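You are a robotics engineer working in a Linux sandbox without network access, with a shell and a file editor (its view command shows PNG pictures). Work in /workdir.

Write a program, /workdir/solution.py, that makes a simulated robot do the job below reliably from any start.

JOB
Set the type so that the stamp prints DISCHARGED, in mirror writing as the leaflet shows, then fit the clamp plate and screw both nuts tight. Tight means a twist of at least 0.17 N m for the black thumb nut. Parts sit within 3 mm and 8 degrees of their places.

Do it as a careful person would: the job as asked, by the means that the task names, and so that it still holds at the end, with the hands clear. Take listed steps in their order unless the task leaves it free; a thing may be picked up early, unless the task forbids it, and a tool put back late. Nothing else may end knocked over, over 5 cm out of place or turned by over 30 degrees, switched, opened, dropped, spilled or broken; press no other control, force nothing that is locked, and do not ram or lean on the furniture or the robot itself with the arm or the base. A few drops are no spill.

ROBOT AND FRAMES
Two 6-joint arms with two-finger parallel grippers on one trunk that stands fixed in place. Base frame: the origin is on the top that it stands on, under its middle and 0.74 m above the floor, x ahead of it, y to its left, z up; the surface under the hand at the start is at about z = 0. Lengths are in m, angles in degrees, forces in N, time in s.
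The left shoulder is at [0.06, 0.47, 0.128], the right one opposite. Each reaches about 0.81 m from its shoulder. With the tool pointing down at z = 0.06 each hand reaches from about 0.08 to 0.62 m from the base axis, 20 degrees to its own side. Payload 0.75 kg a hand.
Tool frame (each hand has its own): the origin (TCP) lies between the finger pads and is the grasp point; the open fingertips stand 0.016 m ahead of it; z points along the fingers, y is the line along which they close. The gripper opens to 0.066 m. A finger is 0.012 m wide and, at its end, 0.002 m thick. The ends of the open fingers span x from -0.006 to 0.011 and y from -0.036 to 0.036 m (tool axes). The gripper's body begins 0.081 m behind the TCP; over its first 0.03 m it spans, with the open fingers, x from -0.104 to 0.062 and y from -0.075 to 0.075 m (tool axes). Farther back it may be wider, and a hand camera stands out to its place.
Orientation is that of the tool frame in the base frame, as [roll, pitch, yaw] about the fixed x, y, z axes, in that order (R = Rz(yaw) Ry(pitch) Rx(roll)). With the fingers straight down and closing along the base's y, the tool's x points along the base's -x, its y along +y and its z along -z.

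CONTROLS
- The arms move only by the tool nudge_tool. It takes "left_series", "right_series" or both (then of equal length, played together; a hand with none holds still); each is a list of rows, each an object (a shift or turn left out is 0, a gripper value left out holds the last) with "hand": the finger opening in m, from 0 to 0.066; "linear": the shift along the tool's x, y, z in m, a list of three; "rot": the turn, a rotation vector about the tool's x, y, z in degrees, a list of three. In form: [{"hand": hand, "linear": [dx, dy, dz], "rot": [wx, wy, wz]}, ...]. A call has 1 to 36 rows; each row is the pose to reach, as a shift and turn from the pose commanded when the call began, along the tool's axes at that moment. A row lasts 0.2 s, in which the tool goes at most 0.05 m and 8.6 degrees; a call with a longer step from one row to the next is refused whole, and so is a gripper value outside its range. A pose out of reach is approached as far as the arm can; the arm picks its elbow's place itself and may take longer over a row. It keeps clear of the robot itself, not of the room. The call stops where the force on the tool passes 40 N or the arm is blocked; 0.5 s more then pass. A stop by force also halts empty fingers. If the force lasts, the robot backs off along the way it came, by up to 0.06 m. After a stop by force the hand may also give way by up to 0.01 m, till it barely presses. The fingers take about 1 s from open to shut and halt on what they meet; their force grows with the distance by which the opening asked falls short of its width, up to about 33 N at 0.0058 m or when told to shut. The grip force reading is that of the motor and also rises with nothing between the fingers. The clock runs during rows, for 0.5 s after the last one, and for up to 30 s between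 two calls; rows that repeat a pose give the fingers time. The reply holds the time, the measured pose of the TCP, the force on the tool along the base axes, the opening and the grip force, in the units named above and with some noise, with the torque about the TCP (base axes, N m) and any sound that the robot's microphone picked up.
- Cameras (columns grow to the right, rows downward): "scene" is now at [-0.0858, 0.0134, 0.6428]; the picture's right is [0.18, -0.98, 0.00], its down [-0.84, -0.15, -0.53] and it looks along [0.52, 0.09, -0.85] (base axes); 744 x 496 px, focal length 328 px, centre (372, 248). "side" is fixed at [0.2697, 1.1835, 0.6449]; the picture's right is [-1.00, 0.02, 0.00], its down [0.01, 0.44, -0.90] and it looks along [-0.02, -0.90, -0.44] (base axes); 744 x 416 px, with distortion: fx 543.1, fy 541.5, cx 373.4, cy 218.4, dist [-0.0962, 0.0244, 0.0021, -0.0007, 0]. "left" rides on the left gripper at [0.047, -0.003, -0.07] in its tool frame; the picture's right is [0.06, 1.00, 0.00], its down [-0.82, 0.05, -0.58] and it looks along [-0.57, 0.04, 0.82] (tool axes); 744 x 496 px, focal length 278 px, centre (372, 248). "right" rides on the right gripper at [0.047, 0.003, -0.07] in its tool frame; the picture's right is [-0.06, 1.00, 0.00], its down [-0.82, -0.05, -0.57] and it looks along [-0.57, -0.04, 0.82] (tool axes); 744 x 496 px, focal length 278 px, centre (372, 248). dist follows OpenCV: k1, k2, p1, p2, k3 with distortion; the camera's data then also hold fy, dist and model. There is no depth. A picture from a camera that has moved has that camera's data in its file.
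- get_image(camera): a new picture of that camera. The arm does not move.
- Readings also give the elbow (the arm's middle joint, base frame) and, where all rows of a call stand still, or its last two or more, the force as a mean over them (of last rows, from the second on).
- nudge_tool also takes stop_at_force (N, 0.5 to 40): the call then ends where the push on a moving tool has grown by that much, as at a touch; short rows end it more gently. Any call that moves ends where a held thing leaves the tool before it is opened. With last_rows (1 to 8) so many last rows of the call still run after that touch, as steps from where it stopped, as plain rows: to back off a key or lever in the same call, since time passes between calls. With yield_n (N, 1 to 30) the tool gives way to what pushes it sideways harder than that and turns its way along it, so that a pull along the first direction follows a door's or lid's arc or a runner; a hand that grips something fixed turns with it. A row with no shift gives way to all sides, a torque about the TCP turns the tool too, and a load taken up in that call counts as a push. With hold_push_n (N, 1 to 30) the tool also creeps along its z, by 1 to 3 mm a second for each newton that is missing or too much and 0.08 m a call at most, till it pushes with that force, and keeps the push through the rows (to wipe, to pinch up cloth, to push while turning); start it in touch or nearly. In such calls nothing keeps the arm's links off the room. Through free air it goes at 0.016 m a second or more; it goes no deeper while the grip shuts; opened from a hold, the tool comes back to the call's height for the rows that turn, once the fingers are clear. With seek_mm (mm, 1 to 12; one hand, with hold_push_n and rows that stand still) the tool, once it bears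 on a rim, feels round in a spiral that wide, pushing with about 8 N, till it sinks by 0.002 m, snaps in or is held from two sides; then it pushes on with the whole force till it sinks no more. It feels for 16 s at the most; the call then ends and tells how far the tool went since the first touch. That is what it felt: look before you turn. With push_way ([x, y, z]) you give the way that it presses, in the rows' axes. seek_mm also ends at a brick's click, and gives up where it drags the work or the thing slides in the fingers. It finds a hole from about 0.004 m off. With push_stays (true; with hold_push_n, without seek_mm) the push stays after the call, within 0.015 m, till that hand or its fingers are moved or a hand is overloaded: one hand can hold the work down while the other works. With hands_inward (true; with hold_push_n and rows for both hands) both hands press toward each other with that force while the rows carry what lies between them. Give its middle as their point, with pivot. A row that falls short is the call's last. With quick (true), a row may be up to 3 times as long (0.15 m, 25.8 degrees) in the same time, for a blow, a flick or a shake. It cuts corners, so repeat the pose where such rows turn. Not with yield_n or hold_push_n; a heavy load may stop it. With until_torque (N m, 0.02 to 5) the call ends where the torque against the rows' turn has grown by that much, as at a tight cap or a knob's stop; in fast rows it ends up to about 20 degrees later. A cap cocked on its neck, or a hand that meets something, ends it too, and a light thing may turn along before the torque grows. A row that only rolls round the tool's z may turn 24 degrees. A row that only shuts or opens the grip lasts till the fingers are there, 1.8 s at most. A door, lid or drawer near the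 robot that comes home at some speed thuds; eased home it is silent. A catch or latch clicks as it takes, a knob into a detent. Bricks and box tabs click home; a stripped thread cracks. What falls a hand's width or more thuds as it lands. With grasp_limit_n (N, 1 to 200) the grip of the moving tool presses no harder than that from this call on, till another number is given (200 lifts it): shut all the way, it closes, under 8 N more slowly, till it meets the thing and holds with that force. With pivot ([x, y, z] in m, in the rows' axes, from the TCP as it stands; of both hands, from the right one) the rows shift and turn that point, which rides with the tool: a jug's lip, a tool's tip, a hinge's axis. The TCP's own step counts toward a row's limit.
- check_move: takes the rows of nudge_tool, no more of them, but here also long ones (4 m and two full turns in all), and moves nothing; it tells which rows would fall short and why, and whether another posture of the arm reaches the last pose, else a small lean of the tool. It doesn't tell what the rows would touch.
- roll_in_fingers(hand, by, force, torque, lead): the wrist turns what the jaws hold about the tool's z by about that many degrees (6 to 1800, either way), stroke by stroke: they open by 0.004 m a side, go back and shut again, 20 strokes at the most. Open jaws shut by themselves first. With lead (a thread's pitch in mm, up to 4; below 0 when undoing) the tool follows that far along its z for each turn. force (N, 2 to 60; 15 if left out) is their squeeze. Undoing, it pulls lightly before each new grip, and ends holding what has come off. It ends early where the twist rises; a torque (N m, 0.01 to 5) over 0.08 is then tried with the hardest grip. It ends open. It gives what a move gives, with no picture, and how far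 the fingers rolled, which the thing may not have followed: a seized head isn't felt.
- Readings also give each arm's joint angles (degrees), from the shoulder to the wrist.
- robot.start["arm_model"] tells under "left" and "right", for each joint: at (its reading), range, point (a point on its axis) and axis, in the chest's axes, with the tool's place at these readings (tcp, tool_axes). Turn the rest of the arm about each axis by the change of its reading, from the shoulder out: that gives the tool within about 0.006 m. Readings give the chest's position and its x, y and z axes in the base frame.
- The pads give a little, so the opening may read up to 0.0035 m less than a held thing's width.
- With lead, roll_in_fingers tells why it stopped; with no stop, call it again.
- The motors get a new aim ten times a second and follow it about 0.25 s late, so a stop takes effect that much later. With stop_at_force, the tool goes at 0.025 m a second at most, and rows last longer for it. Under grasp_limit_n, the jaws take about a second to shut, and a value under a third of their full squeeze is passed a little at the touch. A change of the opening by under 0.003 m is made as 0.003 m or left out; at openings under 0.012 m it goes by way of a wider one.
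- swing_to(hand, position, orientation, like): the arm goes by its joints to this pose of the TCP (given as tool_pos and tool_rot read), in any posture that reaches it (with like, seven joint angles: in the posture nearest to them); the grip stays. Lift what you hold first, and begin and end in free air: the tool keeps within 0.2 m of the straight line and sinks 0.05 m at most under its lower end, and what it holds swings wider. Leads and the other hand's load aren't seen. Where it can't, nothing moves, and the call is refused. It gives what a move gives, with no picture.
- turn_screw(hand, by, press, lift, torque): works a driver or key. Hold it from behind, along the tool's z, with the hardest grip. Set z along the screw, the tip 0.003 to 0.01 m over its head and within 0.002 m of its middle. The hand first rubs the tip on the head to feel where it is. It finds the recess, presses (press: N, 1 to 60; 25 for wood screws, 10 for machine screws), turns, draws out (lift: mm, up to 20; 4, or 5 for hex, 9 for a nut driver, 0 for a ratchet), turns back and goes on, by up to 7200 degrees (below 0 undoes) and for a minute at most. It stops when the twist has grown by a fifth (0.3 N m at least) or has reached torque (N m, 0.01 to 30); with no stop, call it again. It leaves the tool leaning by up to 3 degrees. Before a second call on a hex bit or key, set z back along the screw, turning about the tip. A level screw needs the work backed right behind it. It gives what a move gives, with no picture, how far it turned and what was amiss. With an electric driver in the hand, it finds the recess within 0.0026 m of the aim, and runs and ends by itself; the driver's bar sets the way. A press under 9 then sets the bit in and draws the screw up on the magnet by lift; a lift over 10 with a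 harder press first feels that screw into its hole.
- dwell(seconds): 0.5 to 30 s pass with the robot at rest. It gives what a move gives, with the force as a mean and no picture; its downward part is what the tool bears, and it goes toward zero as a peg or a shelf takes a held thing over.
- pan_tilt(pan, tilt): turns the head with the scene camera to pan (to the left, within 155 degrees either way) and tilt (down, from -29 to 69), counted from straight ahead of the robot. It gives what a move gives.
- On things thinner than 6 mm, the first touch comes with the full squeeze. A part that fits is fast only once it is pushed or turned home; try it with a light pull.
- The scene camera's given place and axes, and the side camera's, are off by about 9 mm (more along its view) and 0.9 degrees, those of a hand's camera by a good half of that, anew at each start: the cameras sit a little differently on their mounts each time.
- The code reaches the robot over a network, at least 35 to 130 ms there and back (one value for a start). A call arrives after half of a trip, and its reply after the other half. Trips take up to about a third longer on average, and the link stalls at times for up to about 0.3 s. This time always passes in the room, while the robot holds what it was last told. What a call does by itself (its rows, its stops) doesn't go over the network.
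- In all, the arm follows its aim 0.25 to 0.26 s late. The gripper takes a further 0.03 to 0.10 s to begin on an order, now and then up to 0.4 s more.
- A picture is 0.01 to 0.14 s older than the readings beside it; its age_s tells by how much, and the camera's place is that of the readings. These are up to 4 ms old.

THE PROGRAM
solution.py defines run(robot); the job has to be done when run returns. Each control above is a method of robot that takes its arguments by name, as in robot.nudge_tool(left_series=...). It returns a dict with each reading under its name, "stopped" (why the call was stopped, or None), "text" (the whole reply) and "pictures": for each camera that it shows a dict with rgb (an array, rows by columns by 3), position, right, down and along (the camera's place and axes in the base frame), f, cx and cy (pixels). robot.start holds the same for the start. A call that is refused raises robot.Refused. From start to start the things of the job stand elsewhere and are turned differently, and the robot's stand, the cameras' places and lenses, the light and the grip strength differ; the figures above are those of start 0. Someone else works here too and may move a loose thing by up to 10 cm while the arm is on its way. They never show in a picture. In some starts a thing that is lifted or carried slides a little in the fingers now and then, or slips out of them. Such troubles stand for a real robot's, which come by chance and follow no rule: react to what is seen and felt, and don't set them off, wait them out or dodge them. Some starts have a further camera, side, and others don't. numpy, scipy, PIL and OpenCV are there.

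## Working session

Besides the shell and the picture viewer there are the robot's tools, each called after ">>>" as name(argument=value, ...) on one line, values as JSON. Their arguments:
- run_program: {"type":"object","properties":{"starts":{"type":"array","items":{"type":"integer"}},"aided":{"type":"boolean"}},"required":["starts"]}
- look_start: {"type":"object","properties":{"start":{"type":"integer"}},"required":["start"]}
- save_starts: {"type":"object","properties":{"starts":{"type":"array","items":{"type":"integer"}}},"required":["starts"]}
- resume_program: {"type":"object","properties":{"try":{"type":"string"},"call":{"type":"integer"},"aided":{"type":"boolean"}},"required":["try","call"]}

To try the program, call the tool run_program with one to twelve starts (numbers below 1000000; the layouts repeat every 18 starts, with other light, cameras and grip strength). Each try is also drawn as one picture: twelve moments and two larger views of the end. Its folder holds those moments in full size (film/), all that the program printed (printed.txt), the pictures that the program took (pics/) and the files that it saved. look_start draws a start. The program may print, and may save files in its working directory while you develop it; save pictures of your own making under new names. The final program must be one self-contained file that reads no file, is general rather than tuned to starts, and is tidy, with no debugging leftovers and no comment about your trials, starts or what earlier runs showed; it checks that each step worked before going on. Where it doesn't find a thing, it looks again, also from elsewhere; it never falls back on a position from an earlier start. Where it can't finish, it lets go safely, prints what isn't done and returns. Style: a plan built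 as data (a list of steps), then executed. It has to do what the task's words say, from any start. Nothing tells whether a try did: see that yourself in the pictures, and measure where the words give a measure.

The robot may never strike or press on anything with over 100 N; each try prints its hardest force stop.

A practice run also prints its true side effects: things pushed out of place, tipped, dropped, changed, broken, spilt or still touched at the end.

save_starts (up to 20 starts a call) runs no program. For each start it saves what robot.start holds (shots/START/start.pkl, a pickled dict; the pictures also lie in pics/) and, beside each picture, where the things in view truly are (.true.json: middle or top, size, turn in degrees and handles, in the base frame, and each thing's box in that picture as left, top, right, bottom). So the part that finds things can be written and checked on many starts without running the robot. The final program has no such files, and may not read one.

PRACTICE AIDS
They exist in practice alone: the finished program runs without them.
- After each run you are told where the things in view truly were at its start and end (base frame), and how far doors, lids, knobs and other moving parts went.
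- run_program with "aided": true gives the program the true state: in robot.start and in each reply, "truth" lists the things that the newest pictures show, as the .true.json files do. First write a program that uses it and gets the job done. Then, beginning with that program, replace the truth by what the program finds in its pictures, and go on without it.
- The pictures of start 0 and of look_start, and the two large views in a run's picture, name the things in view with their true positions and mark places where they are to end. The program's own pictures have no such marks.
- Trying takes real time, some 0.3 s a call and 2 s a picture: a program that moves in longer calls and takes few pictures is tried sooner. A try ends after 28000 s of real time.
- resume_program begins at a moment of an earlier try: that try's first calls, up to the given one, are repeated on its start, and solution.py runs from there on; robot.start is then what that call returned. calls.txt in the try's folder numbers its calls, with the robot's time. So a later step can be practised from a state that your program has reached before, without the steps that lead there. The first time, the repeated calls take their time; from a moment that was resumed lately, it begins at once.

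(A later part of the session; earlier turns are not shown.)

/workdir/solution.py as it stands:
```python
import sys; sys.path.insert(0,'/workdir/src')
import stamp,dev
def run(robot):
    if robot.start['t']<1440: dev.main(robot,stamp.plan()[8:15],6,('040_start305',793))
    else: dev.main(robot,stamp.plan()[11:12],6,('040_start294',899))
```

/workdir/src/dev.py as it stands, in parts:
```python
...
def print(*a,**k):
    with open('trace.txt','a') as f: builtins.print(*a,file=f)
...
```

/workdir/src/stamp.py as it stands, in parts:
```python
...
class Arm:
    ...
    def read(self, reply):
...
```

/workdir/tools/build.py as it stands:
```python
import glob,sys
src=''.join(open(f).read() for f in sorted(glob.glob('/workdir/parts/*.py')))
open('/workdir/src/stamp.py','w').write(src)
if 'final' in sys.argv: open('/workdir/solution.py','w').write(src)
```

```bash
cd /workdir && cat parts/e_grips.py parts/g_run.py; sed -n 1,260p parts/f_job.py
```

```text
# ---------------------------------------------------------------- room for the gripper, and ways to hold a part

def grid(x, y, z, step):
    return list(itertools.product(*(np.linspace(*r, int(np.ptp(r) / step) + 2 - (r[0] == r[1])) for r in (x, y, z))))


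FINGER_POINTS = np.array([p for d in (0, 4, 8, 13, 19, 26, 34, 42) for p in
                          grid((-1.2 - 0.364 * d, 8.6 + 0.2 * d), (0, 1.7 + 0.444 * d), (FINGER_TIP - d,) * 2, 7)]
                         + grid((-22, 18), (10, 42), (-60, -30), 14))
BODY_POINTS = np.array(grid((-35, 35), (-75, 75), (-90, -62), 16) + grid((-104, -50), (-25, 25), (-130, -86), 20)
                       + grid((40, 55), (-11, 11), (-90, -74), 20) + grid((-35, 35), (-35, 35), (-235, -115), 36))
LEAFLET = [box((163 + 0.68 * z, 370), (-213, 213), (0, z + 13)) for z in range(0, 270, 13)]
FIXTURES = np.array([box(BOARD_X, (-BOARD_Y, BOARD_Y), (-20, BOARD_TOP)), box((-999, 999), (-999, 999), (-50, 0)),
                     box((-21, 21), (-112, 112), (56, SLOT_FLOOR)), box((-16, 16), (-70, 70), (56, SLOT_RIM)),
                     box((-19, 19), (-19, 19), (0, 56))]
                    + [box((x - 14.6, x + 14.6), (y - 9.1, y + 9.1), (0, 13)) for x, y in POCKETS]
                    + [b for s in (1, -1) for b in (box((-30, 30), (s * 73, s * 117), (0, 64)),
                                                    box((-5, 5), (s * 93, s * 103), (0, STUD_TOP)),
                                                    box((83, 137), (s * 54, s * 66), (0, 18)),
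                                                    box((106, 114), (s * 186, s * 194), (0, 18)))]
                    + LEAFLET)
FINGER_ENDS = [(-1.2, 0, FINGER_TIP), (8.6, 0, FINGER_TIP)]
PINCH = shift(z=9)
# Grips across the plate: how far from its middle, and the tool's pitch. With no room for them, an end is taken.
PLATE_GRIPS = [(0, 0), (0, -15), (0, 15), (19, 0), (-19, 0), (0, -28), (0, 28), (19, -28), (-19, 28)]


def distances(points, boxes):
    """Each point's signed distance from the nearest box."""
    outside = np.maximum(boxes[:, :3] - points[:, None], points[:, None] - boxes[:, 3:6])
    return (norm(np.maximum(outside, 0), axis=2) + np.minimum(outside.max(2), 0)).min(1)


def finger_points(opening):
    return np.vstack([(FINGER_POINTS + (0, opening / 2, 0)) * (1, s, 1) for s in (1, -1)])


def clearance(tool, opening, parts):
    """The room that is left round the gripper beyond a margin that grows with the distance from its tips."""
    local = np.vstack([finger_points(opening), BODY_POINTS])
    points = apply(tool, local)
    near = (FIXTURES[:, :3] < points.max(0) + 15).all(1) & (FIXTURES[:, 3:6] > points.min(0) - 15).all(1)
    near[1] = True
    room = distances(points, FIXTURES[near])
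    for part in parts:
        if part.kind == "plate" or norm(part.middle - tool[:3, 3]) < 220:
            boxes = part.solid.boxes + (0, 0, 0, 0, 0, 2.5 * (part.kind == "slug"), 0)
            room = np.minimum(room, distances(apply(inv(part.pose), points), boxes))
    return (room - 1 - 0.04 * (FINGER_TIP - local[:, 2])).min()


class Grip:
    """An arm's hold on a part: the part's pose in the tool frame, and the part's axis along which the jaws close."""

    def __init__(self, arm, part, tool, axis, width, play):
        self.arm, self.part, self.axis, self.width, self.opening = arm, part, axis, width, width + play
        self.held = inv(tool) @ part.pose
        self.pinched = apply(inv(self.held), PINCH[:3, 3])

    def tool_for(self, pose):
        return pose @ inv(self.held)

    def release(self, pose):
        """Where to let go of a part that is to rest in this pose: higher, if the fingers reach below a lying slug."""
        if self.part.kind != "slug" or lean(pose) < 45:
            return pose
        on_bare_table = shift(-700, 0, -self.part.at(pose).corners[:, 2].min()) @ pose
        return shift(z=np.clip(0.5 - clearance(self.tool_for(on_bare_table), self.opening, []), 0, 7)) @ pose

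    def close_on(self, pose):
        """Takes a part's pose in the tool frame and squares and centres it as the closing jaws do."""
        axis = pose[:3, self.axis] * np.sign(pose[1, self.axis])
        middle = apply(pose, self.pinched)
        square = exp6(np.r_[0, 0, 0, np.cross(axis, (0, 1, 0)) * (self.part.kind != "nut")])
        self.held = shift(*middle * (1, 0, 1)) @ square @ shift(*-middle) @ pose

    def measure(self, solid, views, guess, along, down, tip):
        """The held pose near a guess, by views in the tool frame, and its score. The jaws leave three ways free."""
        carry = adjoint(inv(guess) @ PINCH)
        covariance = carry @ spread((along, 0.15, down), (0.4, tip, 0.3)) @ carry.T
        return fit([(solid, view) for view in views], guess, covariance, FINE)[:2]


def down_to(tool, z):
    """The tool pose raised or lowered till the fingers end at this height."""
    return shift(z=z - apply(tool, FINGER_ENDS)[:, 2].min()) @ tool


def drags(part):
    """Pairs of tool poses: with the shut fingers' ends on top of a part, and swung toward the hand from there."""
    low, high = part.solid.boxes[:, :3].min(0) + 4.5, part.solid.boxes[:, 3:6].max(0) - 4.5
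    for pitch, yaw in itertools.product((20, -20, 30, -30, 38, -38, 46, -46, -54), range(0, 360, 15)):
        way = -hanging(0, 0, 0, yaw, pitch)[:3, 2] * (1, 1, 0) / np.sin(np.radians(abs(pitch)))
        spot = apply(part.pose, np.clip(apply(inv(part.pose), part.middle + 6 * way), low, high))
        yield [down_to(hanging(*spot + out * way, yaw, share * pitch) @ inv(shift(*FINGER_ENDS[pitch < 0])),
                       part.corners[:, 2].max()) for out, share in ((0, 1), (45, 0.5))]


def holds(part, pitches, skew):
    """Tool poses on a part, the plainest first, each with the closing axis, the width and the play of the jaws.

    Jaws that come at a slug askew need more play, and turn it square as they close.
    """
    ground = part.corners[:, 2].min()
    if part.kind == "plate":
        poses = [part.pose, part.level.pose][:1 + part.upright]
        for pose, height, (aside, pitch), flip in itertools.product(poses, (-3, 0.8), PLATE_GRIPS, (0, 180)):
            tool = turn(z=flip) @ hanging(0, aside, 2.5, -90, pitch) @ shift(-3.5, 0, -9)
            yield pose @ down_to(tool, height), 0, 38, 10
        for pitch, end, flip in itertools.product((0, -15, 15, -28, 28), (89.25, -89.25), (0, 180)):
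            yield part.pose @ down_to(hanging(0, end, 2.5, flip, pitch) @ shift(-3.5, 0, -9), 0.5), 1, 41.5, 10
    elif part.kind == "nut":
        flat = abs(part.pose[2, 2]) > 0.94
        yaws = range(0, 360, 20) if flat else heading(part.pose, 2) + np.array([0, 180])
        for pitch, play, yaw in itertools.product(pitches, (10, 6), yaws):
            tool = hanging(*apply(part.pose, (0, 0, 8)), yaw, pitch) @ shift(-3 * bool(pitch), 0, -12)
            yield down_to(tool, ground + (3.5 if part.upright else 2)) if flat else tool, 0, NUT_WIDTH, play
    else:
        for pitch, play, (axis, width), flip in itertools.product(pitches, (10, 6), enumerate((16, 11, 30)), (0, 180)):
            if abs(part.pose[2, axis]) > 0.4:
                continue
            for height in (24.25,) if part.upright else ((19, 23, 15), (19, 23, 15, 10), (15,))[axis]:
                tool = hanging(*apply(part.pose, (0, 0, height)), heading(part.pose, axis) - 90 + flip + skew, pitch)
                tool = tool @ shift(-0.3 if part.upright and abs(pitch) < 25 else -3, 0, -9)
                tool = max(tool, down_to(tool, ground + 2), key=lambda pose: pose[2, 3])
                _, across, along = apply(inv(part.pose) @ tool, FINGER_POINTS).T
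                if axis or along[abs(across) < 6.5].min(initial=99) > 9.8:
                    yield tool, axis, width, play + 0.4 * abs(skew)


def free_spots(parts, near, giver, takers):
    """Places on the board and the table with room to put a part, which one arm reaches and one of some others."""
    places = itertools.product(range(-175, 240, 15), range(-405, 406, 15))
    spots = np.array([(x, y, BOARD_TOP * on_board(x, y) + 0.5) for x, y in places
                      if on_board(x, y, 20) or not on_board(x, y, -40)])
    room = np.minimum(distances(spots + 60 * UP, FIXTURES[2:4]) - 25, distances(spots, FIXTURES[4:]))
    for part in parts:
        room = np.minimum(room, distances(apply(inv(part.pose), spots), part.solid.boxes) - 14)
    ranges = [norm((spots - arm.shoulder)[:, :2], axis=1) for arm in (giver, *takers)]
    stretch = np.maximum(ranges[0], np.min(ranges[1:], 0))
    from_post = norm(apply(inv(giver.base), spots)[:, :2], axis=1)
    costs = (0.5 * norm((spots - near)[:, :2], axis=1) - 6 * np.minimum(room, 35) + 120 * (spots[:, 2] < 5)
             + 2 * np.maximum(stretch - 480, 0))
    usable = (room > 19) & (stretch < 590) & (np.min(ranges, 0) > 230) & (from_post > 120)
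    return [spots[k] - (0, 0, 0.5) for k in np.argsort(costs) if usable[k]]


def plan():
    """The job as a list of (what it does, method, arguments)."""
    return [("find the board", Job.clear_view, ()),
            *[(f"calibrate the {side} arm", Job.calibrate, (side,)) for side in SIDES],
            ("find the parts", Job.survey, ()),
            *[(f"set letter {index + 1}, {letter}", Job.set_letter, (index,)) for index, letter in enumerate(WORD)],
            ("check the type", Job.check_type, ()),
            ("fit the clamp plate", Job.fit_plate, ()),
            ("start the right nut", Job.start_nut, (-1,)),
            ("tighten the right nut", Job.tighten_nut, (-1,)),
            ("start the left nut", Job.start_nut, (1,)),
            ("tighten the left nut", Job.tighten_nut, (1,)),
            ("take the hands clear", Job.park, ())]


def attempt(job, name, *actions):
    """Whether the actions went through. A trouble is printed."""
    try:
        for action in actions:
            action()
        return True
    except (Failed, job.robot.Refused) as trouble:
        print(f"{name}: {trouble}")
        return False


def execute(job, steps, attempts=10):
    for number, (name, method, arguments) in enumerate(steps):
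        step = functools.partial(method, job, *arguments)
        if not (attempt(job, name, step) or any(attempt(job, name, job.recover, step) for _ in range(attempts - 1))):
            any(attempt(job, "let go", job.let_be, job.park) for _ in range(3))
            print("Not done:", "; ".join(name for name, _, _ in steps[number:]))
            return


def run(robot):
    execute(Job(robot), plan())


# ---------------------------------------------------------------- the job

PLAIN_PITCHES = (0, -10, 10, -20, 20, -30, 30, -42, 42)
SETTING_PITCHES = (0, -10, 10, -20, 15)
RAISING_PITCHES = (33, -52, -46, 38, -56, 28)
# What a grip has to make do with, in order: the least room round it, and how many degrees askew it is.
CONCESSIONS = ((0.3, 0), (-1.5, 0), (0.3, 20), (0.3, -20))
LAST_RESORTS = ((-1.5, 38), (-1.5, -38), (-4, 0), (-4, 28), (-4, -28))
SECOND_TRIES = ((0, 0), (0, 0), (0, 0.7), (0, -0.7), (0, 0), (0.8, 0), (-0.8, 0))
NUT_OPENING = NUT_WIDTH + 10
# Strokes on a nut: squeeze in N, degrees in all and in a row, and the torque in N m that ends them.
RUNNING, TIGHTENING, PROVING = (12, 300, 8.4, 0.06), (200, 36, 2, 0.3), (200, 18, 1, 0.2)


def slot_pose(index):
    return shift(0, (index - 4.5) * SLOT_PITCH, SLOT_FLOOR)


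def round_nut(sign):
    """The tool pose in which the fingers take the nut on a stud, however far down it is."""
    return hanging(0, sign * STUD_Y, PLATE_TOP + 3.8 + FINGER_TIP)


def homes(plate):
    """The plate's two poses on its supports, the nearer one first."""
    return sorted((PLATE_HOME, PLATE_HOME @ turn(z=180)), key=lambda pose: apart(pose, plate.pose))


def same_letter(pose, letter):
    """The slug poses that print the same as this one."""
    return [pose, pose @ turn(z=180)] if letter in SYMMETRIC else [pose]


class Job:
    def __init__(self, robot):
        self.robot = robot
        self.arms = {side: Arm(robot, side) for side in SIDES}
        self.parking, self.away = {}, None
        self.parts, self.grip, self.missed_grips = [], None, []
        self.surveys, self.type_read = 0, False

    # getting to know the arms and the table

    def clear_view(self):
        """Parks both arms beside the board and finds it with the scene camera."""
        for side, sign in zip(SIDES, (1, -1)):
            arm = self.arms[side]
            arm.synchronise()
            arm.move(arm.base @ hanging(300, 470 * sign, 280), opening=66)
            self.parking[side] = arm.q
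        for pan, tilt in ((0, 58), (12, 50), (-12, 64)):
            self.robot.pan_tilt(pan=pan, tilt=tilt)
            board, score = board_in_scene(self.robot.get_image(camera="scene")["pictures"]["scene"])
            if score > 0.45:
                for arm in self.arms.values():
                    arm.base = arm.base_prior = inv(shift(*board[:2, 3]) @ turn(z=heading(board)))
                return
        raise Failed("the board is not to be seen")

    def calibrate(self, side):
        """Finds the arm's joint offsets and its camera's mount from pictures of the board and the fingers."""
        arm, sign, views = self.use(self.arms[side]), 1 if side == "left" else -1, []
        arm.sightings = []
        for x, y, z, yaw, pitch in ((20, 220, 200, 0, 0), (0, 120, 210, -45, 10), (0, 200, 220, -95, 0),
                                    (-30, 180, 180, 40, -12), (40, 170, 190, -60, -10)):
            poses = [hanging(x, sign * (y + out), z, sign * yaw, pitch) for out in range(0, 200, 25)]
            pose = next((pose for pose in poses if arm.solve(pose) is not None), None)
            if pose is not None:
                arm.travel(pose, opening=66)
                views.append(arm.snap())
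        if len(views) < 3 or not arm.see_fingers(views):
            raise Failed(f"the {side} camera does not show its fingers")
        for view in views:
            arm.place(view, lost=True)
        if len(arm.sightings) < 3:
            raise Failed(f"the {side} camera does not show the board")

    def use(self, arm):
        """Parks the other arm."""
        if self.away not in (None, arm):
            self.park()
        self.away = arm
        return arm

    def park(self):
        if self.away:
            self.away.travel(self.away.tool_at(self.parking[self.away.side]))
        self.away = None

    def by_nearness(self, x, y):
        return sorted(self.arms.values(), key=lambda arm: norm(arm.shoulder[:2] - (x, y)))

    def look(self, arm):
        if self.grip:
            self.grip.part.pose = arm.tool @ self.grip.held
        return arm.place(arm.snap(), self.parts)

    def look_down(self, x, y, z, yaws):
        """A picture whose clear upper part shows this place, taken by the nearer arm that reaches it."""
        for arm in self.by_nearness(x, y):
            for out, yaw, pitch in itertools.product(range(0, 200, 20), yaws, (0, -15)):
                pose = hanging(x + out, y, z, yaw * np.sign(arm.shoulder[1]), pitch)
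                if norm((pose[:3, 3] - arm.shoulder)[:2]) < 210:
                    continue
                if arm.solve(pose) is not None and clearance(pose, 66, self.parts) > 5:
                    self.use(arm).travel(pose, opening=66)
                    return [self.look(arm)]
                if out > 0 and norm((pose[:3, 3] - arm.shoulder)[:2]) > 300:
                    break
        return []

    def look_under(self, sign, y):
        """A slanted picture of the ground under the holder, from one of its long sides."""
        for x, yaw, arm in itertools.product((95, 75), (90, 60, 120, 30), self.by_nearness(sign * 95, y)):
            pose = hanging(sign * x, y, 90, -yaw * np.sign(arm.shoulder[1])) @ shift(x=-25)
            if arm.reaches(pose) and clearance(pose, 66, self.parts) > 5 and self.use(arm).allows(pose):
                arm.travel(pose, opening=66)
                return [self.look(arm)]
        return []

    def survey(self):
        """Looks over the board and the table, from other places each time. Gives whether the board is in its place."""
        x, y, yaw = ((10, 0, -90), (-45, 30, -75), (70, -25, -100))[self.surveys % 3]
        outermost = 455 if self.surveys else 385
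        strips = range(-outermost, outermost + 1, 70)[::1 if self.away is self.arms["right"] else -1]
        self.surveys += 1
        self.parts = [part for part in self.parts if part.fitted]
        views = [view for strip in strips for view in self.look_down(x, strip + y, 150, (yaw, yaw + 25))]
        if self.surveys > 1:
            views += [view for y in (-45, 45) for sign in (1, -1) for view in self.look_under(sign, y)]
        plate_on = any(part.kind == "plate" for part in self.parts)
        if plate_on:
            self.parts = [part for part in self.parts if part.kind != "nut"] + list(nuts_on_studs(views))
        self.parts += find_parts(views, self.parts)
        if not plate_on:
            self.parts += filter(None, [find_plate(views)])
            if sum(part.kind == "slug" for part in self.parts) < len(POCKETS):
                self.parts += filter(None, [find_stray_slug(views, self.parts)])
        elif sum(part.kind == "nut" for part in self.parts) < 2:
            self.parts += filter(None, [find_stray_nut(views, self.parts)])
        return np.median([view.score for view in views]) > 0.55

    # planning

    def others(self, part):
        return [other for other in self.parts if other is not part]

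    def missed(self, tool):
        return any(apart(tool, missed) < 7 for missed in self.missed_grips)

    def grips(self, part, others, pitches, least, suits=lambda grip: True, skew=0):
        """The grips on a part that an arm reaches and that leave the least room asked for."""
        arms = sorted(self.arms.values(), key=lambda arm: abs(norm((arm.shoulder - part.middle)[:2]) - 300))
        for tool, *jaws in holds(part, pitches, skew):
            grips = [grip for grip in (Grip(arm, part, tool, *jaws) for arm in arms) if suits(grip)]
            if grips and not self.missed(tool) and clearance(tool, grips[0].opening, others) > least:
                yield from (grip for grip in grips if grip.arm.reaches(tool))

    def deliveries(self, part, others, targets, least=0.0):
        """The grips that take the part straight to one of the target poses, each with that pose."""
        def target_for(grip):
            for target in targets:
                tool = grip.tool_for(target)
                if (grip.axis and target[2, 3] > 60) or (part.kind == "slug" and tool[1, 0] < 0.5):
                    continue
                if grip.arm.reaches(tool) and (part.kind != "nut" or abs(grip.arm.joints_for(tool)[5]) < 0.6):
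                    return target
            return None

        if part.upright or part.kind == "plate":
            pitches = SETTING_PITCHES if part.kind == "slug" else (0,)
            for grip in self.grips(part, others, pitches, least, lambda grip: target_for(grip) is not None):
                yield grip, target_for(grip)

    def delivery(self, part, targets, least):
        """The first delivery that the robot allows, or None."""
        return next(((grip, target) for grip, target in self.deliveries(part, self.others(part), targets, least)
                     if self.allowed(grip, part.pose) and self.allowed(grip, target)), None)

    def spot_for(self, grip, rest, useful, takers, patience=150):
        """A pose, resting in this way, in which the grip can leave its part and from which the job goes on."""
        others, release = self.others(grip.part), grip.release(rest)
        spots = free_spots(others, grip.part.middle, grip.arm, takers)
        for spot, yaw in itertools.product(spots[:20] + spots[20::1 + len(spots) // patience], range(0, 360, 30)):
            pose = shift(*spot) @ turn(z=yaw) @ rest
            tool = grip.tool_for(shift(*spot) @ turn(z=yaw) @ release)
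            if (grip.arm.reaches(tool) and clearance(tool, grip.opening, others) > 0.2 and useful(pose)
                    and self.allowed(grip, pose)):
                return pose
        return None

    def detour(self, part, targets, least, skew):
        """A grip that brings the part nearer to a delivery, with the pose to leave it in, or None."""
        others, takers = self.others(part), self.arms.values()

        def delivers(pose):
            return not targets or next(self.deliveries(part.at(pose), others, targets, 1.0), None) is not None

        def tippings(lying, rest, room):
            def suits(grip):
                return grip.axis < 2 and clearance(grip.tool_for(shift(-500) @ rest), grip.width + 10, []) > 0

            return self.grips(lying, others, RAISING_PITCHES, room, suits)

        plain = self.grips(part, others, PLAIN_PITCHES, least, skew=skew)
        if part.kind == "plate":
            return self.delivery(part, homes(part)[:1], least) if apart(part.pose, homes(part)[0]) > 6 else None
        if part.upright:
            if targets:
                takers = {grip.arm for grip, _ in self.deliveries(part.at(targets[0]), [], targets, -np.inf)}
            choices = [(plain, np.eye(4), delivers)]
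        elif lean(part.pose) > 140:
            choices = [(tippings(part, rest, least), rest, lambda pose: True) for rest in RESTS[part.kind]]
        else:
            rest = max(RESTS[part.kind], key=lambda rest: rest[2, :3] @ part.pose[2, :3])
            choices = [(tippings(part, np.eye(4), least), np.eye(4), lambda pose: True),
                       (plain, rest, lambda pose: next(tippings(part.at(pose), np.eye(4), 0.5), None) is not None)]
        for grips, rest, useful in choices:
            for grip in itertools.islice((grip for grip in grips if self.allowed(grip, part.pose)), 6 if takers else 0):
                pose = self.spot_for(grip, rest, useful, takers)
                if pose is not None:
                    return grip, pose
        return None

    def allowed(self, grip, pose):
        """Whether the grip can come down to where it has its part in this pose, past the holder and the robot."""
        corners, tools = grip.part.at(pose).corners, shifts(0, 0, range(55, -1, -11)) @ grip.tool_for(pose)
        rooms = [min(clearance(tool, grip.opening, self.others(grip.part)), 0) for tool in tools]
        under_holder = corners[:, 2].max() < 56 and distances(corners * (1, 1, 0) + 60 * UP, FIXTURES[2:3]).min() < 3
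        return min(rooms) > rooms[-1] - 1 and not under_holder and self.use(grip.arm).allows(*tools)

    def next_move(self, part, targets, concessions):
        """A grip, the pose to bring the part to and whether that is one of the targets, or None."""
        for least, skew in concessions:
            direct = self.delivery(part, targets, least)
            move = direct or self.detour(part, targets, least, skew)
            if move:
                return *move, direct is not None
        return None

    def fetch(self, part, targets):
        """Gets the part into a grip that can bring it to one of the targets, moving it first if need be."""
        for _ in range(6):
            move = self.next_move(part, targets, CONCESSIONS)
            misses = sum(norm(missed[:3, 3] - part.middle) < 25 for missed in self.missed_grips)
            cornered = part.kind != "plate" and part.middle[2] < 35 and (misses or not move)
            if cornered and misses % 2 == 0 and self.drag(part):
                raise Failed(f"a {part.kind} had to be drawn out of a corner")
            move = move or self.next_move(part, targets, LAST_RESORTS)
            if not move:
                break
            grip, pose, direct = move
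            self.take(grip)
            if direct:
                return pose
            self.put_down(pose)
            if not targets and part.upright:
                return None
```

```bash
cd /workdir && sed -n 261,640p parts/f_job.py
```

```text
        self.missed_grips = []
        raise Failed(f"there is no way to take a {part.kind}")

    # handling

    def see_resting(self, part, views):
        """Checks that the part is where it was, and measures it again."""
        seen = fit_resting(part.at(part.pose), views, stages=((8, 3), (5, 2), (3, 1), (3, 0.6)))
        if seen.score < 0.28 or norm(seen.middle - part.middle) > 6:
            raise Failed(f"a {part.kind} is not where it was")
        part.pose, part.score = seen.pose, seen.score

    def take(self, grip):
        arm, part, views = self.use(grip.arm), grip.part, []
        self.missed_grips.append(grip.tool_for(part.pose))
        up = UP
        if part.kind == "plate":
            up = np.cross(grip.tool_for(part.pose)[:3, 1], part.pose[:3, 1 - grip.axis])
            up *= np.sign(up[2])
        arm.travel(shift(*55 * up) @ grip.tool_for(part.pose), opening=grip.opening)
        arm.synchronise()
        for height in (55, 22):
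            if views:
                arm.move(shift(*height * up) @ grip.tool_for(part.pose))
            views.append(self.look(arm))
            self.see_resting(part, views)
        place = arm.tool @ inv(views[-1].tool) @ part.pose
        tool = grip.tool_for(place)
        arm.settle(shift(*22 * up) @ tool, mm=(0.8, 1.0, 2.0), degrees=1.5, tries=4)
        if arm.lower(tool, step=4) > 5:
            raise Failed(f"the fingers do not get down round a {part.kind}")
        if not arm.adrift:
            arm.settle(tool, mm=(1.0, 1.5, 1.3), degrees=2.0, tries=2)
        if not -3.5 < arm.grip(0) - grip.width < 1.5:
            raise Failed(f"the jaws did not close on a {part.kind}")
        self.missed_grips.pop()
        grip.close_on(inv(arm.tool) @ place)
        self.grip = grip
        arm.lift(35)
        view = arm.between_jaws(self.look_at_held())
        guess = scan(part.solid, view, grip.held, shifts(np.arange(-2.4, 2.5, 0.3), 0, 0), 1.0)[1]
        grip.held, part.score = grip.measure(part.solid, [view], guess, 1.5, 0.5, 1.0)

    def drag(self, part):
        """Draws a part out of a corner with the shut fingers pressed on it. Gives whether there was room for that."""
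        for (start, end), arm in itertools.product(drags(part), self.by_nearness(*part.middle[:2])):
            swing = shift(z=6) @ [end @ exp6(share * log6(inv(end) @ start)) for share in (0, 0.5, 1)]
            drawn = part.corners + (end - start)[:3, 3] * (1, 1, 0) + 4 * UP
            if (distances(drawn, FIXTURES).min() > 0 and not self.missed(start)
                    and all(clearance(tool, 0, self.others(part)) > -0.5 for tool in (start, end, *swing))
                    and arm.reaches(start) and arm.reaches(end) and self.use(arm).allows(*swing, start)):
                self.missed_grips.append(start)
                arm.travel(shift(z=30) @ end, opening=0)
                try:
                    arm.move(*swing, step=5)
                    arm.settle(swing[-1], mm=1.5, degrees=2, tries=3)
                    arm.touch(start[2, 3])
                    arm.wipe(end, 5)
                finally:
                    arm.move(swing[0], shift(z=45) @ end, step=5)
                return True
        return False

    def look_at_held(self):
        if abs(self.grip.arm.opening - self.grip.width) > 4:
            raise Failed(f"a {self.grip.part.kind} has slipped out of the fingers")
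        return self.look(self.grip.arm)

    def still_held(self, view):
        """Whether the view shows the part in the fingers about as it was last measured."""
        grip = self.grip
        held, score = grip.measure(grip.part.solid, [grip.arm.between_jaws(view)], grip.held, 0.4, 0.3, 0.6)
        corners = np.clip(grip.part.at(grip.held).corners, -115, 115)
        moved = norm(apply(held @ inv(grip.held), corners) - corners, axis=1).max()
        if score < (0.17 if grip.part.kind == "nut" else 0.25) or moved > 1.2:
            return False
        grip.held, grip.part.score = held, score
        return True

    def study_held(self):
        """Measures a part that has slid in the fingers, against plain ground and in changing light."""
        grip, arm, part = self.grip, self.grip.arm, self.grip.part
        sign, views = np.sign(arm.shoulder[1]), []
        for yaw, pitch in ((-90, 0), (-50, 15), (-10, -10)):
            poses = [hanging(0, sign * y, 175, sign * yaw, pitch) for y in range(180, 400, 25)]
            arm.travel(min(poses, key=lambda pose: arm.solve(pose) is None))
            views.append(arm.between_jaws(self.look_at_held()))
        solid = lettered_slug(part.letter) if part.letter else part.solid
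        slides = shifts(np.arange(-8, 8.1, 0.5), 0, np.arange(-5, 12.1, 0.5))
        tips = [PINCH @ turn(y=tip) @ inv(PINCH) for tip in ((0,) if part.kind == "nut" else range(-36, 37, 3))]
        guesses = [(grip.held, 0.03)]
        for view in views:
            scans = [scan(solid, view, tip @ grip.held, slides, 1.0) for tip in tips]
            guesses += [(pose, 0.0) for _, pose in sorted(scans, key=lambda found: -found[0])[:4]]
        fits = [(*grip.measure(solid, views, guess, 1.2, 1.2, 3.0), bonus) for guess, bonus in guesses]
        grip.held, part.score, _ = max(fits, key=lambda found: found[1] + found[2])

    def hover(self, pose, height, doubt=False):
        """Brings the held part this high over a pose. Gives a view from there that confirms the hold, or None."""
        grip, arm = self.grip, self.grip.arm
        for attempt in range(3):
            if attempt or doubt:
                self.study_held()
            tool = grip.tool_for(pose)
            if (arm.solve(tool, margin=0) is None or arm.over(tool) is None
                    or clearance(tool, grip.width, self.others(grip.part)) < -4):
                raise Failed(f"a {grip.part.kind} has turned in the fingers")
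            if norm(arm.tool[:3, 3] - tool[:3, 3]) > height + 10:
                arm.travel(shift(z=height + 22) @ tool)
                arm.synchronise()
                if not self.still_held(self.look_at_held()):
                    continue
            arm.move(shift(z=height) @ grip.tool_for(pose), step=5)
            view = self.look_at_held()
            if self.still_held(view):
                return view
        return None

    def let_go(self):
        """Opens the jaws and lifts them clear."""
        grip, arm = self.grip, self.grip.arm
        arm.relax()
        grip.part.pose = arm.tool @ grip.held
        arm.grip(grip.opening)
        self.grip = None
        arm.lift()

    def put_down(self, pose):
        """Leaves the held part in this pose, and looks at it there."""
        grip, arm, part = self.grip, self.grip.arm, self.grip.part
        self.hover(grip.release(pose), 10)
        arm.touch(grip.tool_for(grip.release(pose))[2, 3])
        self.let_go()
        part.pose = shift(*(part.middle - part.at(pose).middle) * (1, 1, 0)) @ pose
        if part.kind == "slug" and part.upright and not part.letter:
            x, y, _ = part.middle
            views = [view for yaw in (-90, 0) for view in self.look_down(x, y, 105, (yaw, yaw + 45))]
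            seen = upright_slug(views, x, y, pose[2, 3], reach=9)
            if not (seen and seen.letter):
                raise Failed("a slug's letter cannot be read")
            part.pose, part.letter = seen.pose, seen.letter
        else:
            self.see_resting(part, [self.look(arm)])

    def see_holder(self, view):
        """The holder's pose as this view shows it, in the arm's reckoning: it has a little play in its cradle."""
        if view.score < 0.3:
            raise Failed("the board is not where it was")
        holder, score, _ = fit([(HOLDER, view.without(self.parts))], np.eye(4),
                               spread((0.5, 0.5, 0.2), (0.1, 0.1, 0.2)), FINE)
        return self.away.tool @ inv(view.tool) @ (holder if score > 0.4 else np.eye(4))

    def aim_at(self, target, height, doubt=False):
        """The tool pose that has the held part at a pose on the holder, by one picture of both from this height."""
        view = self.hover(target, height, doubt)
        if view is None:
            raise Failed(f"a {self.grip.part.kind} is not to be made out in the fingers")
        return self.see_holder(view) @ target @ inv(self.grip.held)

    def insert(self, target, rims, mm, degrees):
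        """Lowers the held part to its target, aiming anew over each of the rims that are this much higher."""
        grip, arm = self.grip, self.grip.arm
        for attempt, aside in enumerate(SECOND_TRIES):
            goal = shift(*aside) @ self.aim_at(target, rims[0] + 4, doubt=attempt == 4)
            for rim in rims:
                arm.settle(shift(z=rim + 2.5) @ goal, mm, degrees, point=grip.held[:3, 3])
                if arm.sink(goal[2, 3] + rim - 3.7) > 2 and attempt % 2:
                    arm.seek(2, 8)
                if arm.tool[2, 3] > goal[2, 3] + rim - 1.7:
                    break
            else:
                if arm.sink(goal[2, 3] - 1) < 5:
                    return
            arm.move(shift(z=rims[0] + 4) @ goal, step=3)
        raise Failed(f"a {grip.part.kind} does not go into its place")

    def see_seated(self, part, seat, views):
        """Whether the views show a part in its seat."""
        seen = fit_resting(part.at(seat), views, 0.7, 2)
        return seen.score > 0.33 and norm(seen.middle - part.at(seat).middle) < 2.5

    def straddle(self, arm, pose, opening):
        """Brings the open fingers down round something on the holder."""
        self.use(arm).travel(shift(z=30) @ pose, opening=opening)
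        arm.settle(shift(z=22) @ pose, mm=(1, 1, 2), degrees=2, tries=4)
        if arm.sink(pose[2, 3]) > 4:
            raise Failed("the fingers do not get down to the holder")

    def centre(self, arm, pose):
        """Centres the open fingers on a place on the holder."""
        if arm.adrift:
            arm.synchronise()
        move = apply(self.see_holder(self.look(arm)), pose[:3, 3]) - pose[:3, 3]
        arm.settle(shift(*move) @ pose, mm=(0.6, 0.6, 1.5), degrees=(1, 1, 5), tries=5)

    def straighten(self, index):
        """Closes the jaws gently at a slot, so that a slug that leans there drops back in."""
        slot = slot_pose(index)
        for grip, _ in itertools.islice(self.deliveries(Part("slug", slot), [], [slot], -np.inf), 1):
            self.straddle(grip.arm, grip.tool_for(slot), 45)
            self.centre(grip.arm, grip.tool_for(slot))
            grip.arm.grip(0, grasp_limit_n=12)
            grip.arm.grip(45, grasp_limit_n=200)
            grip.arm.lift()

    def stroke(self, arm, sign, squeeze, degrees, step, torque):
        """Takes the nut on a stud and turns it on. Gives whether it resisted with this torque."""
        pose = round_nut(sign)
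        pose = pose @ turn(z=-degrees / 2 - arm.roll(arm.joints_for(pose)))
        if norm(arm.tool[:3, 3] - pose[:3, 3]) > 10:
            self.straddle(arm, pose, NUT_OPENING)
        arm.twist(-degrees / 2)
        self.centre(arm, pose)
        if abs(arm.grip(0, grasp_limit_n=squeeze) - NUT_WIDTH) > 3:
            raise Failed("a nut is not on its stud")
        stopped = arm.twist(degrees / 2, step, until_torque=torque)
        arm.grip(NUT_OPENING, grasp_limit_n=200)
        return "torque" in (stopped or "")

    # the steps

    def loose(self, kind):
        return [part for part in self.parts if part.kind == kind and not part.fitted]

    def set_letter(self, index):
        letter, slot = WORD[index], slot_pose(index)
        if sum(part.fitted for part in self.parts) > index:
            return
        for part in sorted(self.loose("slug"), key=lambda part: -part.middle[1]):
            missing = not any(other.letter == letter for other in self.loose("slug"))
            if part.middle[2] > 60 or (missing and not part.letter):
                self.fetch(part, [])
        slugs = [part for part in self.loose("slug") if part.letter == letter]
        if not slugs:
            raise Failed(f"no slug with {letter} is to be seen")
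        slug = slugs[0]
        target = self.fetch(slug, same_letter(slot, letter))
        self.insert(target, [SLOT_RIM - SLOT_FLOOR], (0.35, 0.45, 1.2), 1.0)
        self.let_go()
        if not self.see_seated(slug, target, [self.look(self.away)]):
            raise Failed(f"the {letter} does not sit in its slot")
        slug.pose, slug.fitted = target, True

    def misprints(self):
        """The slots that do not show their letter the right way up."""
        unread = list(range(len(WORD)))
        for x, z, yaw in ((0, 155, -90), (-25, 170, -45), (20, 185, -110)):
            views = [view for y in (-45, 0, 45) for view in self.look_down(x, y, z, (yaw, yaw + 25))]
            for index in list(unread):
                slot = slot_pose(index)
                pose, letter, match, _ = read_letter(views, *slot[:2, 3], SLOT_FLOOR + LETTER_Z)
                turned = wrap(heading(pose), 180 if letter in SYMMETRIC else 360)
                if match > 0.56 and letter == WORD[index] and abs(turned) < 10 and norm((pose - slot)[:2, 3]) < 1.8:
                    unread.remove(index)
            if not unread:
                break
        return unread

    def check_type(self):
        """Reads the type. From a slot on that straightening does not put right, it is taken out and set again."""
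        for index in range(len(WORD)):
            self.set_letter(index)
        wrong = self.misprints()
        for index in wrong:
            self.straighten(index)
        wrong = wrong and self.misprints()
        if wrong:
            for part in self.parts:
                part.fitted = part.fitted and part.middle[1] < slot_pose(wrong[0] - 0.5)[1, 3]
            raise Failed(f"letter {wrong[0] + 1} does not read as it should")
        self.type_read = True

    def fit_plate(self):
        """Sets the plate on the studs. After a trouble the type is uncovered and read again first."""
        plates = self.loose("plate")
        if not plates:
            raise Failed("the plate is not to be seen")
        if plates[0].middle[2] > 60:
            self.put_down(self.fetch(plates[0], homes(plates[0])[:1]))
        if not self.type_read:
            self.check_type()
        seat = shift(z=COLLAR_TOP)
        target = self.fetch(plates[0], [seat, seat @ turn(z=180)])
        self.insert(target, [SLOT_FLOOR + 28.2 - COLLAR_TOP, STUD_TOP - COLLAR_TOP], (0.4, 0.35, 1.2), (0.5, 0.4, 0.2))
        self.let_go()
        if not self.see_seated(plates[0], target, [self.look(self.away)]):
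            raise Failed("the plate does not sit on its collars")
        plates[0].pose, plates[0].fitted = target, True

    def nut_on(self, sign):
        nuts = (part for part in self.parts if part.kind == "nut" and part.fitted)
        return next((nut for nut in nuts if sign * nut.middle[1] > 0), None)

    def start_nut(self, sign):
        """Sets a nut on its stud and gives it the first turn."""
        if self.nut_on(sign):
            return
        nuts = sorted(self.loose("nut"), key=lambda nut: -sign * nut.middle[1])
        if not nuts:
            raise Failed("no nut is to be seen")
        nut = nuts[0]
        target = self.fetch(nut, [shift(0, sign * STUD_Y, STUD_TOP) @ turn(z=yaw) for yaw in range(0, 360, 20)])
        grip, arm = self.grip, self.grip.arm
        for attempt, aside in enumerate(SECOND_TRIES):
            goal = shift(*aside) @ self.aim_at(target, 6, doubt=attempt == 4)
            arm.settle(shift(z=2.5) @ goal, (0.4, 0.4, 1.2), 1.0, point=grip.held[:3, 3])
            above = arm.touch(goal[2, 3])
            if above < -1.3 or (above < 2.5 and arm.seek(2.5, 8) and arm.touch(goal[2, 3] - 2) < 2.5):
                break
            arm.move(shift(z=6) @ goal, step=3)
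        else:
            raise Failed("a nut does not go onto its stud")
        nut.pose, nut.fitted, self.grip = nut_seat(sign), True, None
        arm.twist(150, until_torque=0.1)
        arm.relax()
        arm.grip(NUT_OPENING)

    def tighten_nut(self, sign):
        """Runs a nut down till it bears, tightens it, and tries it once more."""
        self.start_nut(sign)
        arm = min(self.arms.values(), key=lambda arm: (not arm.reaches(round_nut(sign)), arm is not self.away))
        for _ in range(14):
            if self.stroke(arm, sign, *RUNNING):
                self.stroke(arm, sign, *TIGHTENING)
                self.stroke(arm, sign, *TIGHTENING)
                if self.stroke(arm, sign, *PROVING):
                    break
        else:
            raise Failed("a nut does not get tight")
        arm.lift()
        if not self.see_seated(self.nut_on(sign), nut_seat(sign), [self.look(arm)]):
            raise Failed("a nut does not bear on the plate")

    def lay_aside(self):
        """Puts down the part that is still held."""
        grip, arm, part = self.grip, self.grip.arm, self.grip.part
        arm.move(shift(z=max(0, 135 - arm.tool[2, 3])) @ arm.tool, step=10)
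        if part.kind == "plate":
            poses = (pose for pose in homes(part) if arm.reaches(grip.tool_for(pose)))
        else:
            poses = (self.spot_for(grip, rest, lambda pose: True, [arm], 30) for rest in [np.eye(4), *RESTS[part.kind]])
        pose = next((pose for pose in poses if pose is not None), None)
        if pose is not None:
            self.put_down(pose)

    def let_be(self):
        """Leaves the working hand empty and clear of everything."""
        arm = self.away
        if arm is None:
            return
        arm.lag[:] = 0
        if self.grip and abs(arm.opening - self.grip.width) < 4:
            self.lay_aside()
        self.grip = None
        arm.grip(arm.opening + 10, grasp_limit_n=200)
        arm.lift(45 * (arm.tool[2, 3] < 130))

    def recover(self):
        """Starts afresh after a trouble: with an empty hand and a new look at everything."""
        self.type_read = False
        self.let_be()
        if self.surveys and not self.survey():
            self.park()
            self.clear_view()
            for side in SIDES:
                self.calibrate(side)
            self.survey()
```

```bash
cd /workdir && awk 'length>120{print FILENAME": "FNR": "length}' src/stamp.py; python - <<'E'
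import re,ast
s=open('/workdir/src/stamp.py').read()
t=ast.parse(s)
names=set()
for n in ast.walk(t):
    if isinstance(n,(ast.FunctionDef,ast.ClassDef)): names.add(n.name)
for n in t.body:
    if isinstance(n,ast.Assign):
        for x in ast.walk(n.targets[0]):
            if isinstance(x,ast.Name): names.add(x.id)
print([n for n in names if len(re.findall(r'\b'+n+r'\b',s))<2])
E
sleep 420; cat /tmp/h1.txt | cut -c1-260; echo; cat /tmp/h2.txt | cut -c1-260
```

```text
['run']
 0 [285.  25.] D:r0/27 I:l0/1n>l46/1^l0/27 S:r0/27 C:l0/18 H:l0/15 A:r0/27 R:l0/27 G:l10/2 E:l0/27 D:r15/6 P:l0/4 n:r0/1R n:l10/0>l0/2L  | 16 picks 3s
 1 [235. -25.] D:r0/20 I:l0/1>l46/1^l33/1^r0/6 S:r0/8 C:l0/27 H:l10/0 A:r0/1>r33/1^r0/25 R:l0/27 G:r0/2>l20/2 E:l0/27 D:r0/27 P:r0/4 n:r0/0R n:l0/2L  | 19 picks 2s
 2 [185.  25.] D:r0/23 I:l0/10 S:r0/27 C:l0/27 H:l20/1 A:r0/27 R:l0/27 G:r10/2>l0/2 E:l0/27 D:r10/24 P:l0/4 n:r0/2R n:l0/2L  | 14 picks 1s
 3 [235. -25.] D:r0/26 I:l10/26 S:r0/27 C:l0/27 H:l0/20 A:r0/8>r0/27 R:l0/17 G:r10/6 E:l0/27 D:r0/27 P:r0/4 n:r0/2R n:l0/2L  | 14 picks 1s
 4 [335.  75.] D:r10/27 I:l0/27 S:l33/1^r33/1^r52/1^r10/26 C:l0/27 H:l0/10 A:r0/27>l0/5 R:l0/27 G:r0/10>l0/5 E:l0/27 D:r0/27>l0/5 P:l0/4 n:r0/0R n:r30/1n>l0/2L  | 20 picks 4s
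 5 [185. -25.] D:r0/16 I:l10/23 S:r0/10 C:l0/27 H:l0/5 A:r33/1^r0/27 R:l0/27 G:r20/1>r10/4 E:l0/27 D:r0/27 P:r0/4 n:r0/2R n:l0/2L  | 15 picks 1s
 6 [235. -25.] D:r0/27 I:l10/15 S:r0/27 C:l0/10 H:r20/0n A:r0/18 R:l10/1>l33/1^l0/25 G:r10/4>r10/4 E:l0/27 D:r0/1 P:r0/4 n:r0/1R n:l0/2L  | 16 picks 2s
 7 [185.  25.] D:r0/26 I:l0/27 S:r0/27 C:l0/27 H:l0/8>l0/6 A:r0/27 R:l0/27 G:r0/10>l0/2 E:l0/15 D:r0/1>r33/1^r10/22 P:l0/4 n:r0/2R n:l0/2L  | 17 picks 1s
 8 [235. -25.] D:r0/27 I:l0/1>l46/0^l10/20 S:r0/7 C:l33/1^l0/27 H:l0/13 A:r0/22 R:l0/27 G:r0/10 E:l0/27 D:r10/-1>r52/1^r0/19 P:r0/4 n:r0/2R n:l0/2L  | 18 picks 2s
 9 [185.  25.] D:r0/21 I:l0/27 S:r0/24 C:l0/18 H:l0/10 A:r0/27 R:l0/27 G:r15/0 E:l0/24 D:r10/25 P:l0/4 n:r0/2R n:l0/2L  | 13 picks 1s
10 [185.  25.] D:r0/23 I:l0/27 S:r0/23 C:l0/13 H:l0/1>l0/6 A:r0/1>r33/1^r0/25 R:l0/27 G:r0/0n E:l0/27 D:r10/15 P:l0/4 n:r0/2R n:l10/3>l0/2L  | 17 picks 3s
11 [185. -25.] D:r0/25 I:l10/26 S:r0/27 C:l0/27 H:l0/7 A:r0/27 R:l0/27 G:r15/1 E:l10/1n>l46/1^l0/27 D:r33/1^r0/27 P:r0/4 n:r0/2R n:l0/2L  | 16 picks 2s
12 [235. -25.] D:r0/6 I:l10/17 S:r0/27 C:l0/10 H:r0/3>r10/6 A:r33/1^r0/26 R:l0/27 G:r0/8 E:l0/27 D:r0/27 P:r0/4 n:l0/2>r0/2R n:l0/2L  | 16 picks 3s
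13 [185.  25.] D:r0/11 I:l0/11 S:l33/1^r33/1^r0/22 C:l0/27 H:l0/22 A:r0/27 R:l0/27 G:r0/14 E:l10/23>l0/27 D:r10/25 P:l0/4 n:r0/2R n:l0/2L  | 16 picks 1s
14 [235. -25.] D:r0/17 I:l10/26 S:r33/1^r0/25 C:l0/14 H:r0/2>r10/4 A:r0/10 R:l0/27 G:r0/4 E:l0/27 D:r0/27 P:r0/4 n:r0/2R n:l0/0L  | 15 picks 1s
15 [235. -25.] D:r0/20 I:l10/16 S:r0/27 C:l0/27 H:l0/10 A:r0/18 R:l0/27 G:r0/5 E:l33/1^l0/27 D:r0/27 P:r0/4 n:r0/1R n:l0/2L  | 14 picks 1s
16 [185.  25.] D:r0/12 I:l0/27 S:r0/27 C:l33/1^l0/27 H:l0/6 A:r10/16 R:l0/19 G:l10/2 E:l0/27 D:r10/15 P:l0/4 n:r0/0R n:l0/2L  | 14 picks 1s
17 [235. -25.] D:r0/19 I:l10/21 S:r0/9 C:l0/27 H:l10/2 A:r10/1 R:l0/27 G:r10/8 E:l33/1^l0/27 D:r0/27 P:r0/4 n:r0/2R n:l0/2L  | 14 picks 1s

 0 [285.  25.] D:r0/27 I:l33/1^l0/27 S:r0/27 C:l0/18 H:l0/15 A:r0/27 R:l0/27 G:l10/2 E:l0/27 D:r15/6 P:l0/4 n:r0/1R n:l10/0>l0/2L  | 15 picks 3s
 1 [235. -25.] D:r0/20 I:l33/1^l0/2>l33/1^r0/6 S:r0/8 C:l0/27 H:l10/0 A:r33/1^r0/25 R:l0/27 G:r0/2>l20/2 E:l0/27 D:r0/27 P:r0/4 n:r0/0R n:l0/2L  | 18 picks 1s
 2 [185.  25.] D:r0/23 I:l0/10 S:r0/27 C:l0/27 H:l20/1 A:r0/27 R:l0/27 G:r10/2>l0/2 E:l0/27 D:r10/24 P:l0/4 n:r0/2R n:l0/2L  | 14 picks 1s
 3 [235. -25.] D:r0/26 I:l10/26 S:r0/27 C:l0/27 H:l0/20 A:r0/8>r0/27 R:l0/17 G:r10/6 E:l0/27 D:r0/27 P:r0/4 n:r0/2R n:l0/2L  | 14 picks 1s
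 4 [335.  75.] D:r10/27 I:l0/27 S:l0/1>l33/1^r33/1^r33/1^r10/27 C:l0/27 H:l0/10 A:r0/27>l0/5 R:l0/27 G:r0/10>l0/5 E:l0/27 D:r0/27>l0/5 P:l0/4 n:r0/0R n:r30/1n>l0/2L  | 21 picks 4s
 5 [185. -25.] D:r0/16 I:l10/23 S:r0/10 C:l0/27 H:l0/5 A:r33/1^r0/27 R:l0/27 G:r20/1>r10/4 E:l0/27 D:r0/27 P:r0/4 n:r0/2R n:l0/2L  | 15 picks 1s
 6 [235. -25.] D:r0/27 I:l10/15 S:r0/27 C:l0/10 H:r20/0n A:r0/18 R:l28/-1n^l0/16 G:r10/4>r10/4 E:l0/27 D:r0/1 P:r0/4 n:r0/1R n:l0/2L  | 15 picks 2s
 7 [185.  25.] D:r10/19 I:l0/27 S:r0/27 C:l0/27 H:l0/8>l0/6 A:r0/27 R:l0/27 G:r0/10>l0/2 E:l0/15 D:r33/1^r10/22 P:l0/4 n:r0/2R n:l0/2L  | 16 picks 1s
 8 [235. -25.] D:r0/27 I:l10/1>l52/1^l10/21 S:r0/7 C:l33/1^l0/27 H:l0/13 A:r0/22 R:l0/27 G:r15/10 E:l0/27 D:r20/1n>r52/1^r0/19 P:r0/4 n:r0/2R n:l0/2L  | 18 picks 2s
 9 [185.  25.] D:r0/21 I:l0/27 S:r0/24 C:l0/18 H:l0/10 A:r0/27 R:l0/27 G:r15/0 E:l0/24 D:r10/25 P:l0/4 n:r0/2R n:l0/2L  | 13 picks 1s
10 [185.  25.] D:r0/23 I:l0/27 S:r0/23 C:l0/13 H:l0/1>l0/6 A:r33/1^r0/25 R:l0/27 G:r0/0n E:l0/27 D:r10/15 P:l0/4 n:r0/2R n:l10/3>l0/2L  | 16 picks 3s
11 [185. -25.] D:r0/25 I:l10/26 S:r0/27 C:l0/27 H:l0/7 A:r0/27 R:l0/27 G:r15/1 E:l0/1>l46/1^l0/27 D:r33/1^r0/27 P:r0/4 n:r0/2R n:l0/2L  | 16 picks 1s
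12 [235. -25.] D:r0/6 I:l10/17 S:r0/27 C:l0/10 H:r0/3>l10/6 A:r0/1>r46/0^r0/27 R:l0/27 G:r0/8 E:l0/27 D:r0/27 P:r0/4 n:l0/2>r0/2R n:l0/2L  | 17 picks 3s
13 [185.  25.] D:r0/11 I:l0/11 S:l0/1>l33/1^r46/1n^r0/22 C:l0/27 H:l0/22 A:r0/27 R:l0/23 G:r0/14 E:l10/23>l0/27 D:r10/25 P:l0/4 n:r0/2R n:l0/2L  | 17 picks 2s
14 [235. -25.] D:r0/17 I:l10/26 S:r0/1>r33/1^r0/25 C:l0/14 H:r0/2>r10/4 A:r0/10 R:l0/27 G:r0/4 E:l0/27 D:r0/27 P:r0/4 n:r0/2R n:l0/0L  | 16 picks 1s
15 [235. -25.] D:r0/20 I:l10/16 S:r0/27 C:l0/27 H:l0/10 A:r0/18 R:l0/27 G:r0/5 E:l33/1^l0/27 D:r0/27 P:r0/4 n:r0/1R n:l0/2L  | 14 picks 1s
16 [185.  25.] D:r0/12 I:l0/27 S:r0/27 C:l46/1n^l0/27 H:l0/6 A:r10/16 R:l0/19 G:l10/2 E:l0/27 D:r10/15 P:l0/4 n:r0/0R n:l0/2L  | 14 picks 1s
17 [235. -25.] D:r0/19 I:l10/21 S:r0/9 C:l0/27 H:l10/2 A:r10/1 R:l0/27 G:r10/8 E:l33/1^l0/27 D:r0/27 P:r0/4 n:r0/2R n:l0/2L  | 14 picks 1s
```

```bash
cd /workdir && python tools/build.py final && cp solution.py /tmp/solution_v46.py && cp -r parts /tmp/parts_v46 && python -c "import ast;ast.parse(open('solution.py').read())" && grep -n "open(\|pickle\|truth\|import " solution.py && md5sum solution.py; df -h /workdir | tail -1
```

```text
8:import copy
9:import functools
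10:import itertools
12:import cv2
13:import numpy as np
14:from numpy.linalg import inv, norm
15:from scipy.spatial.transform import Rotation
4b835568b51f56c09e779cf55817facc  solution.py
/dev/vda        252G  8.6G   73G  11% /
```

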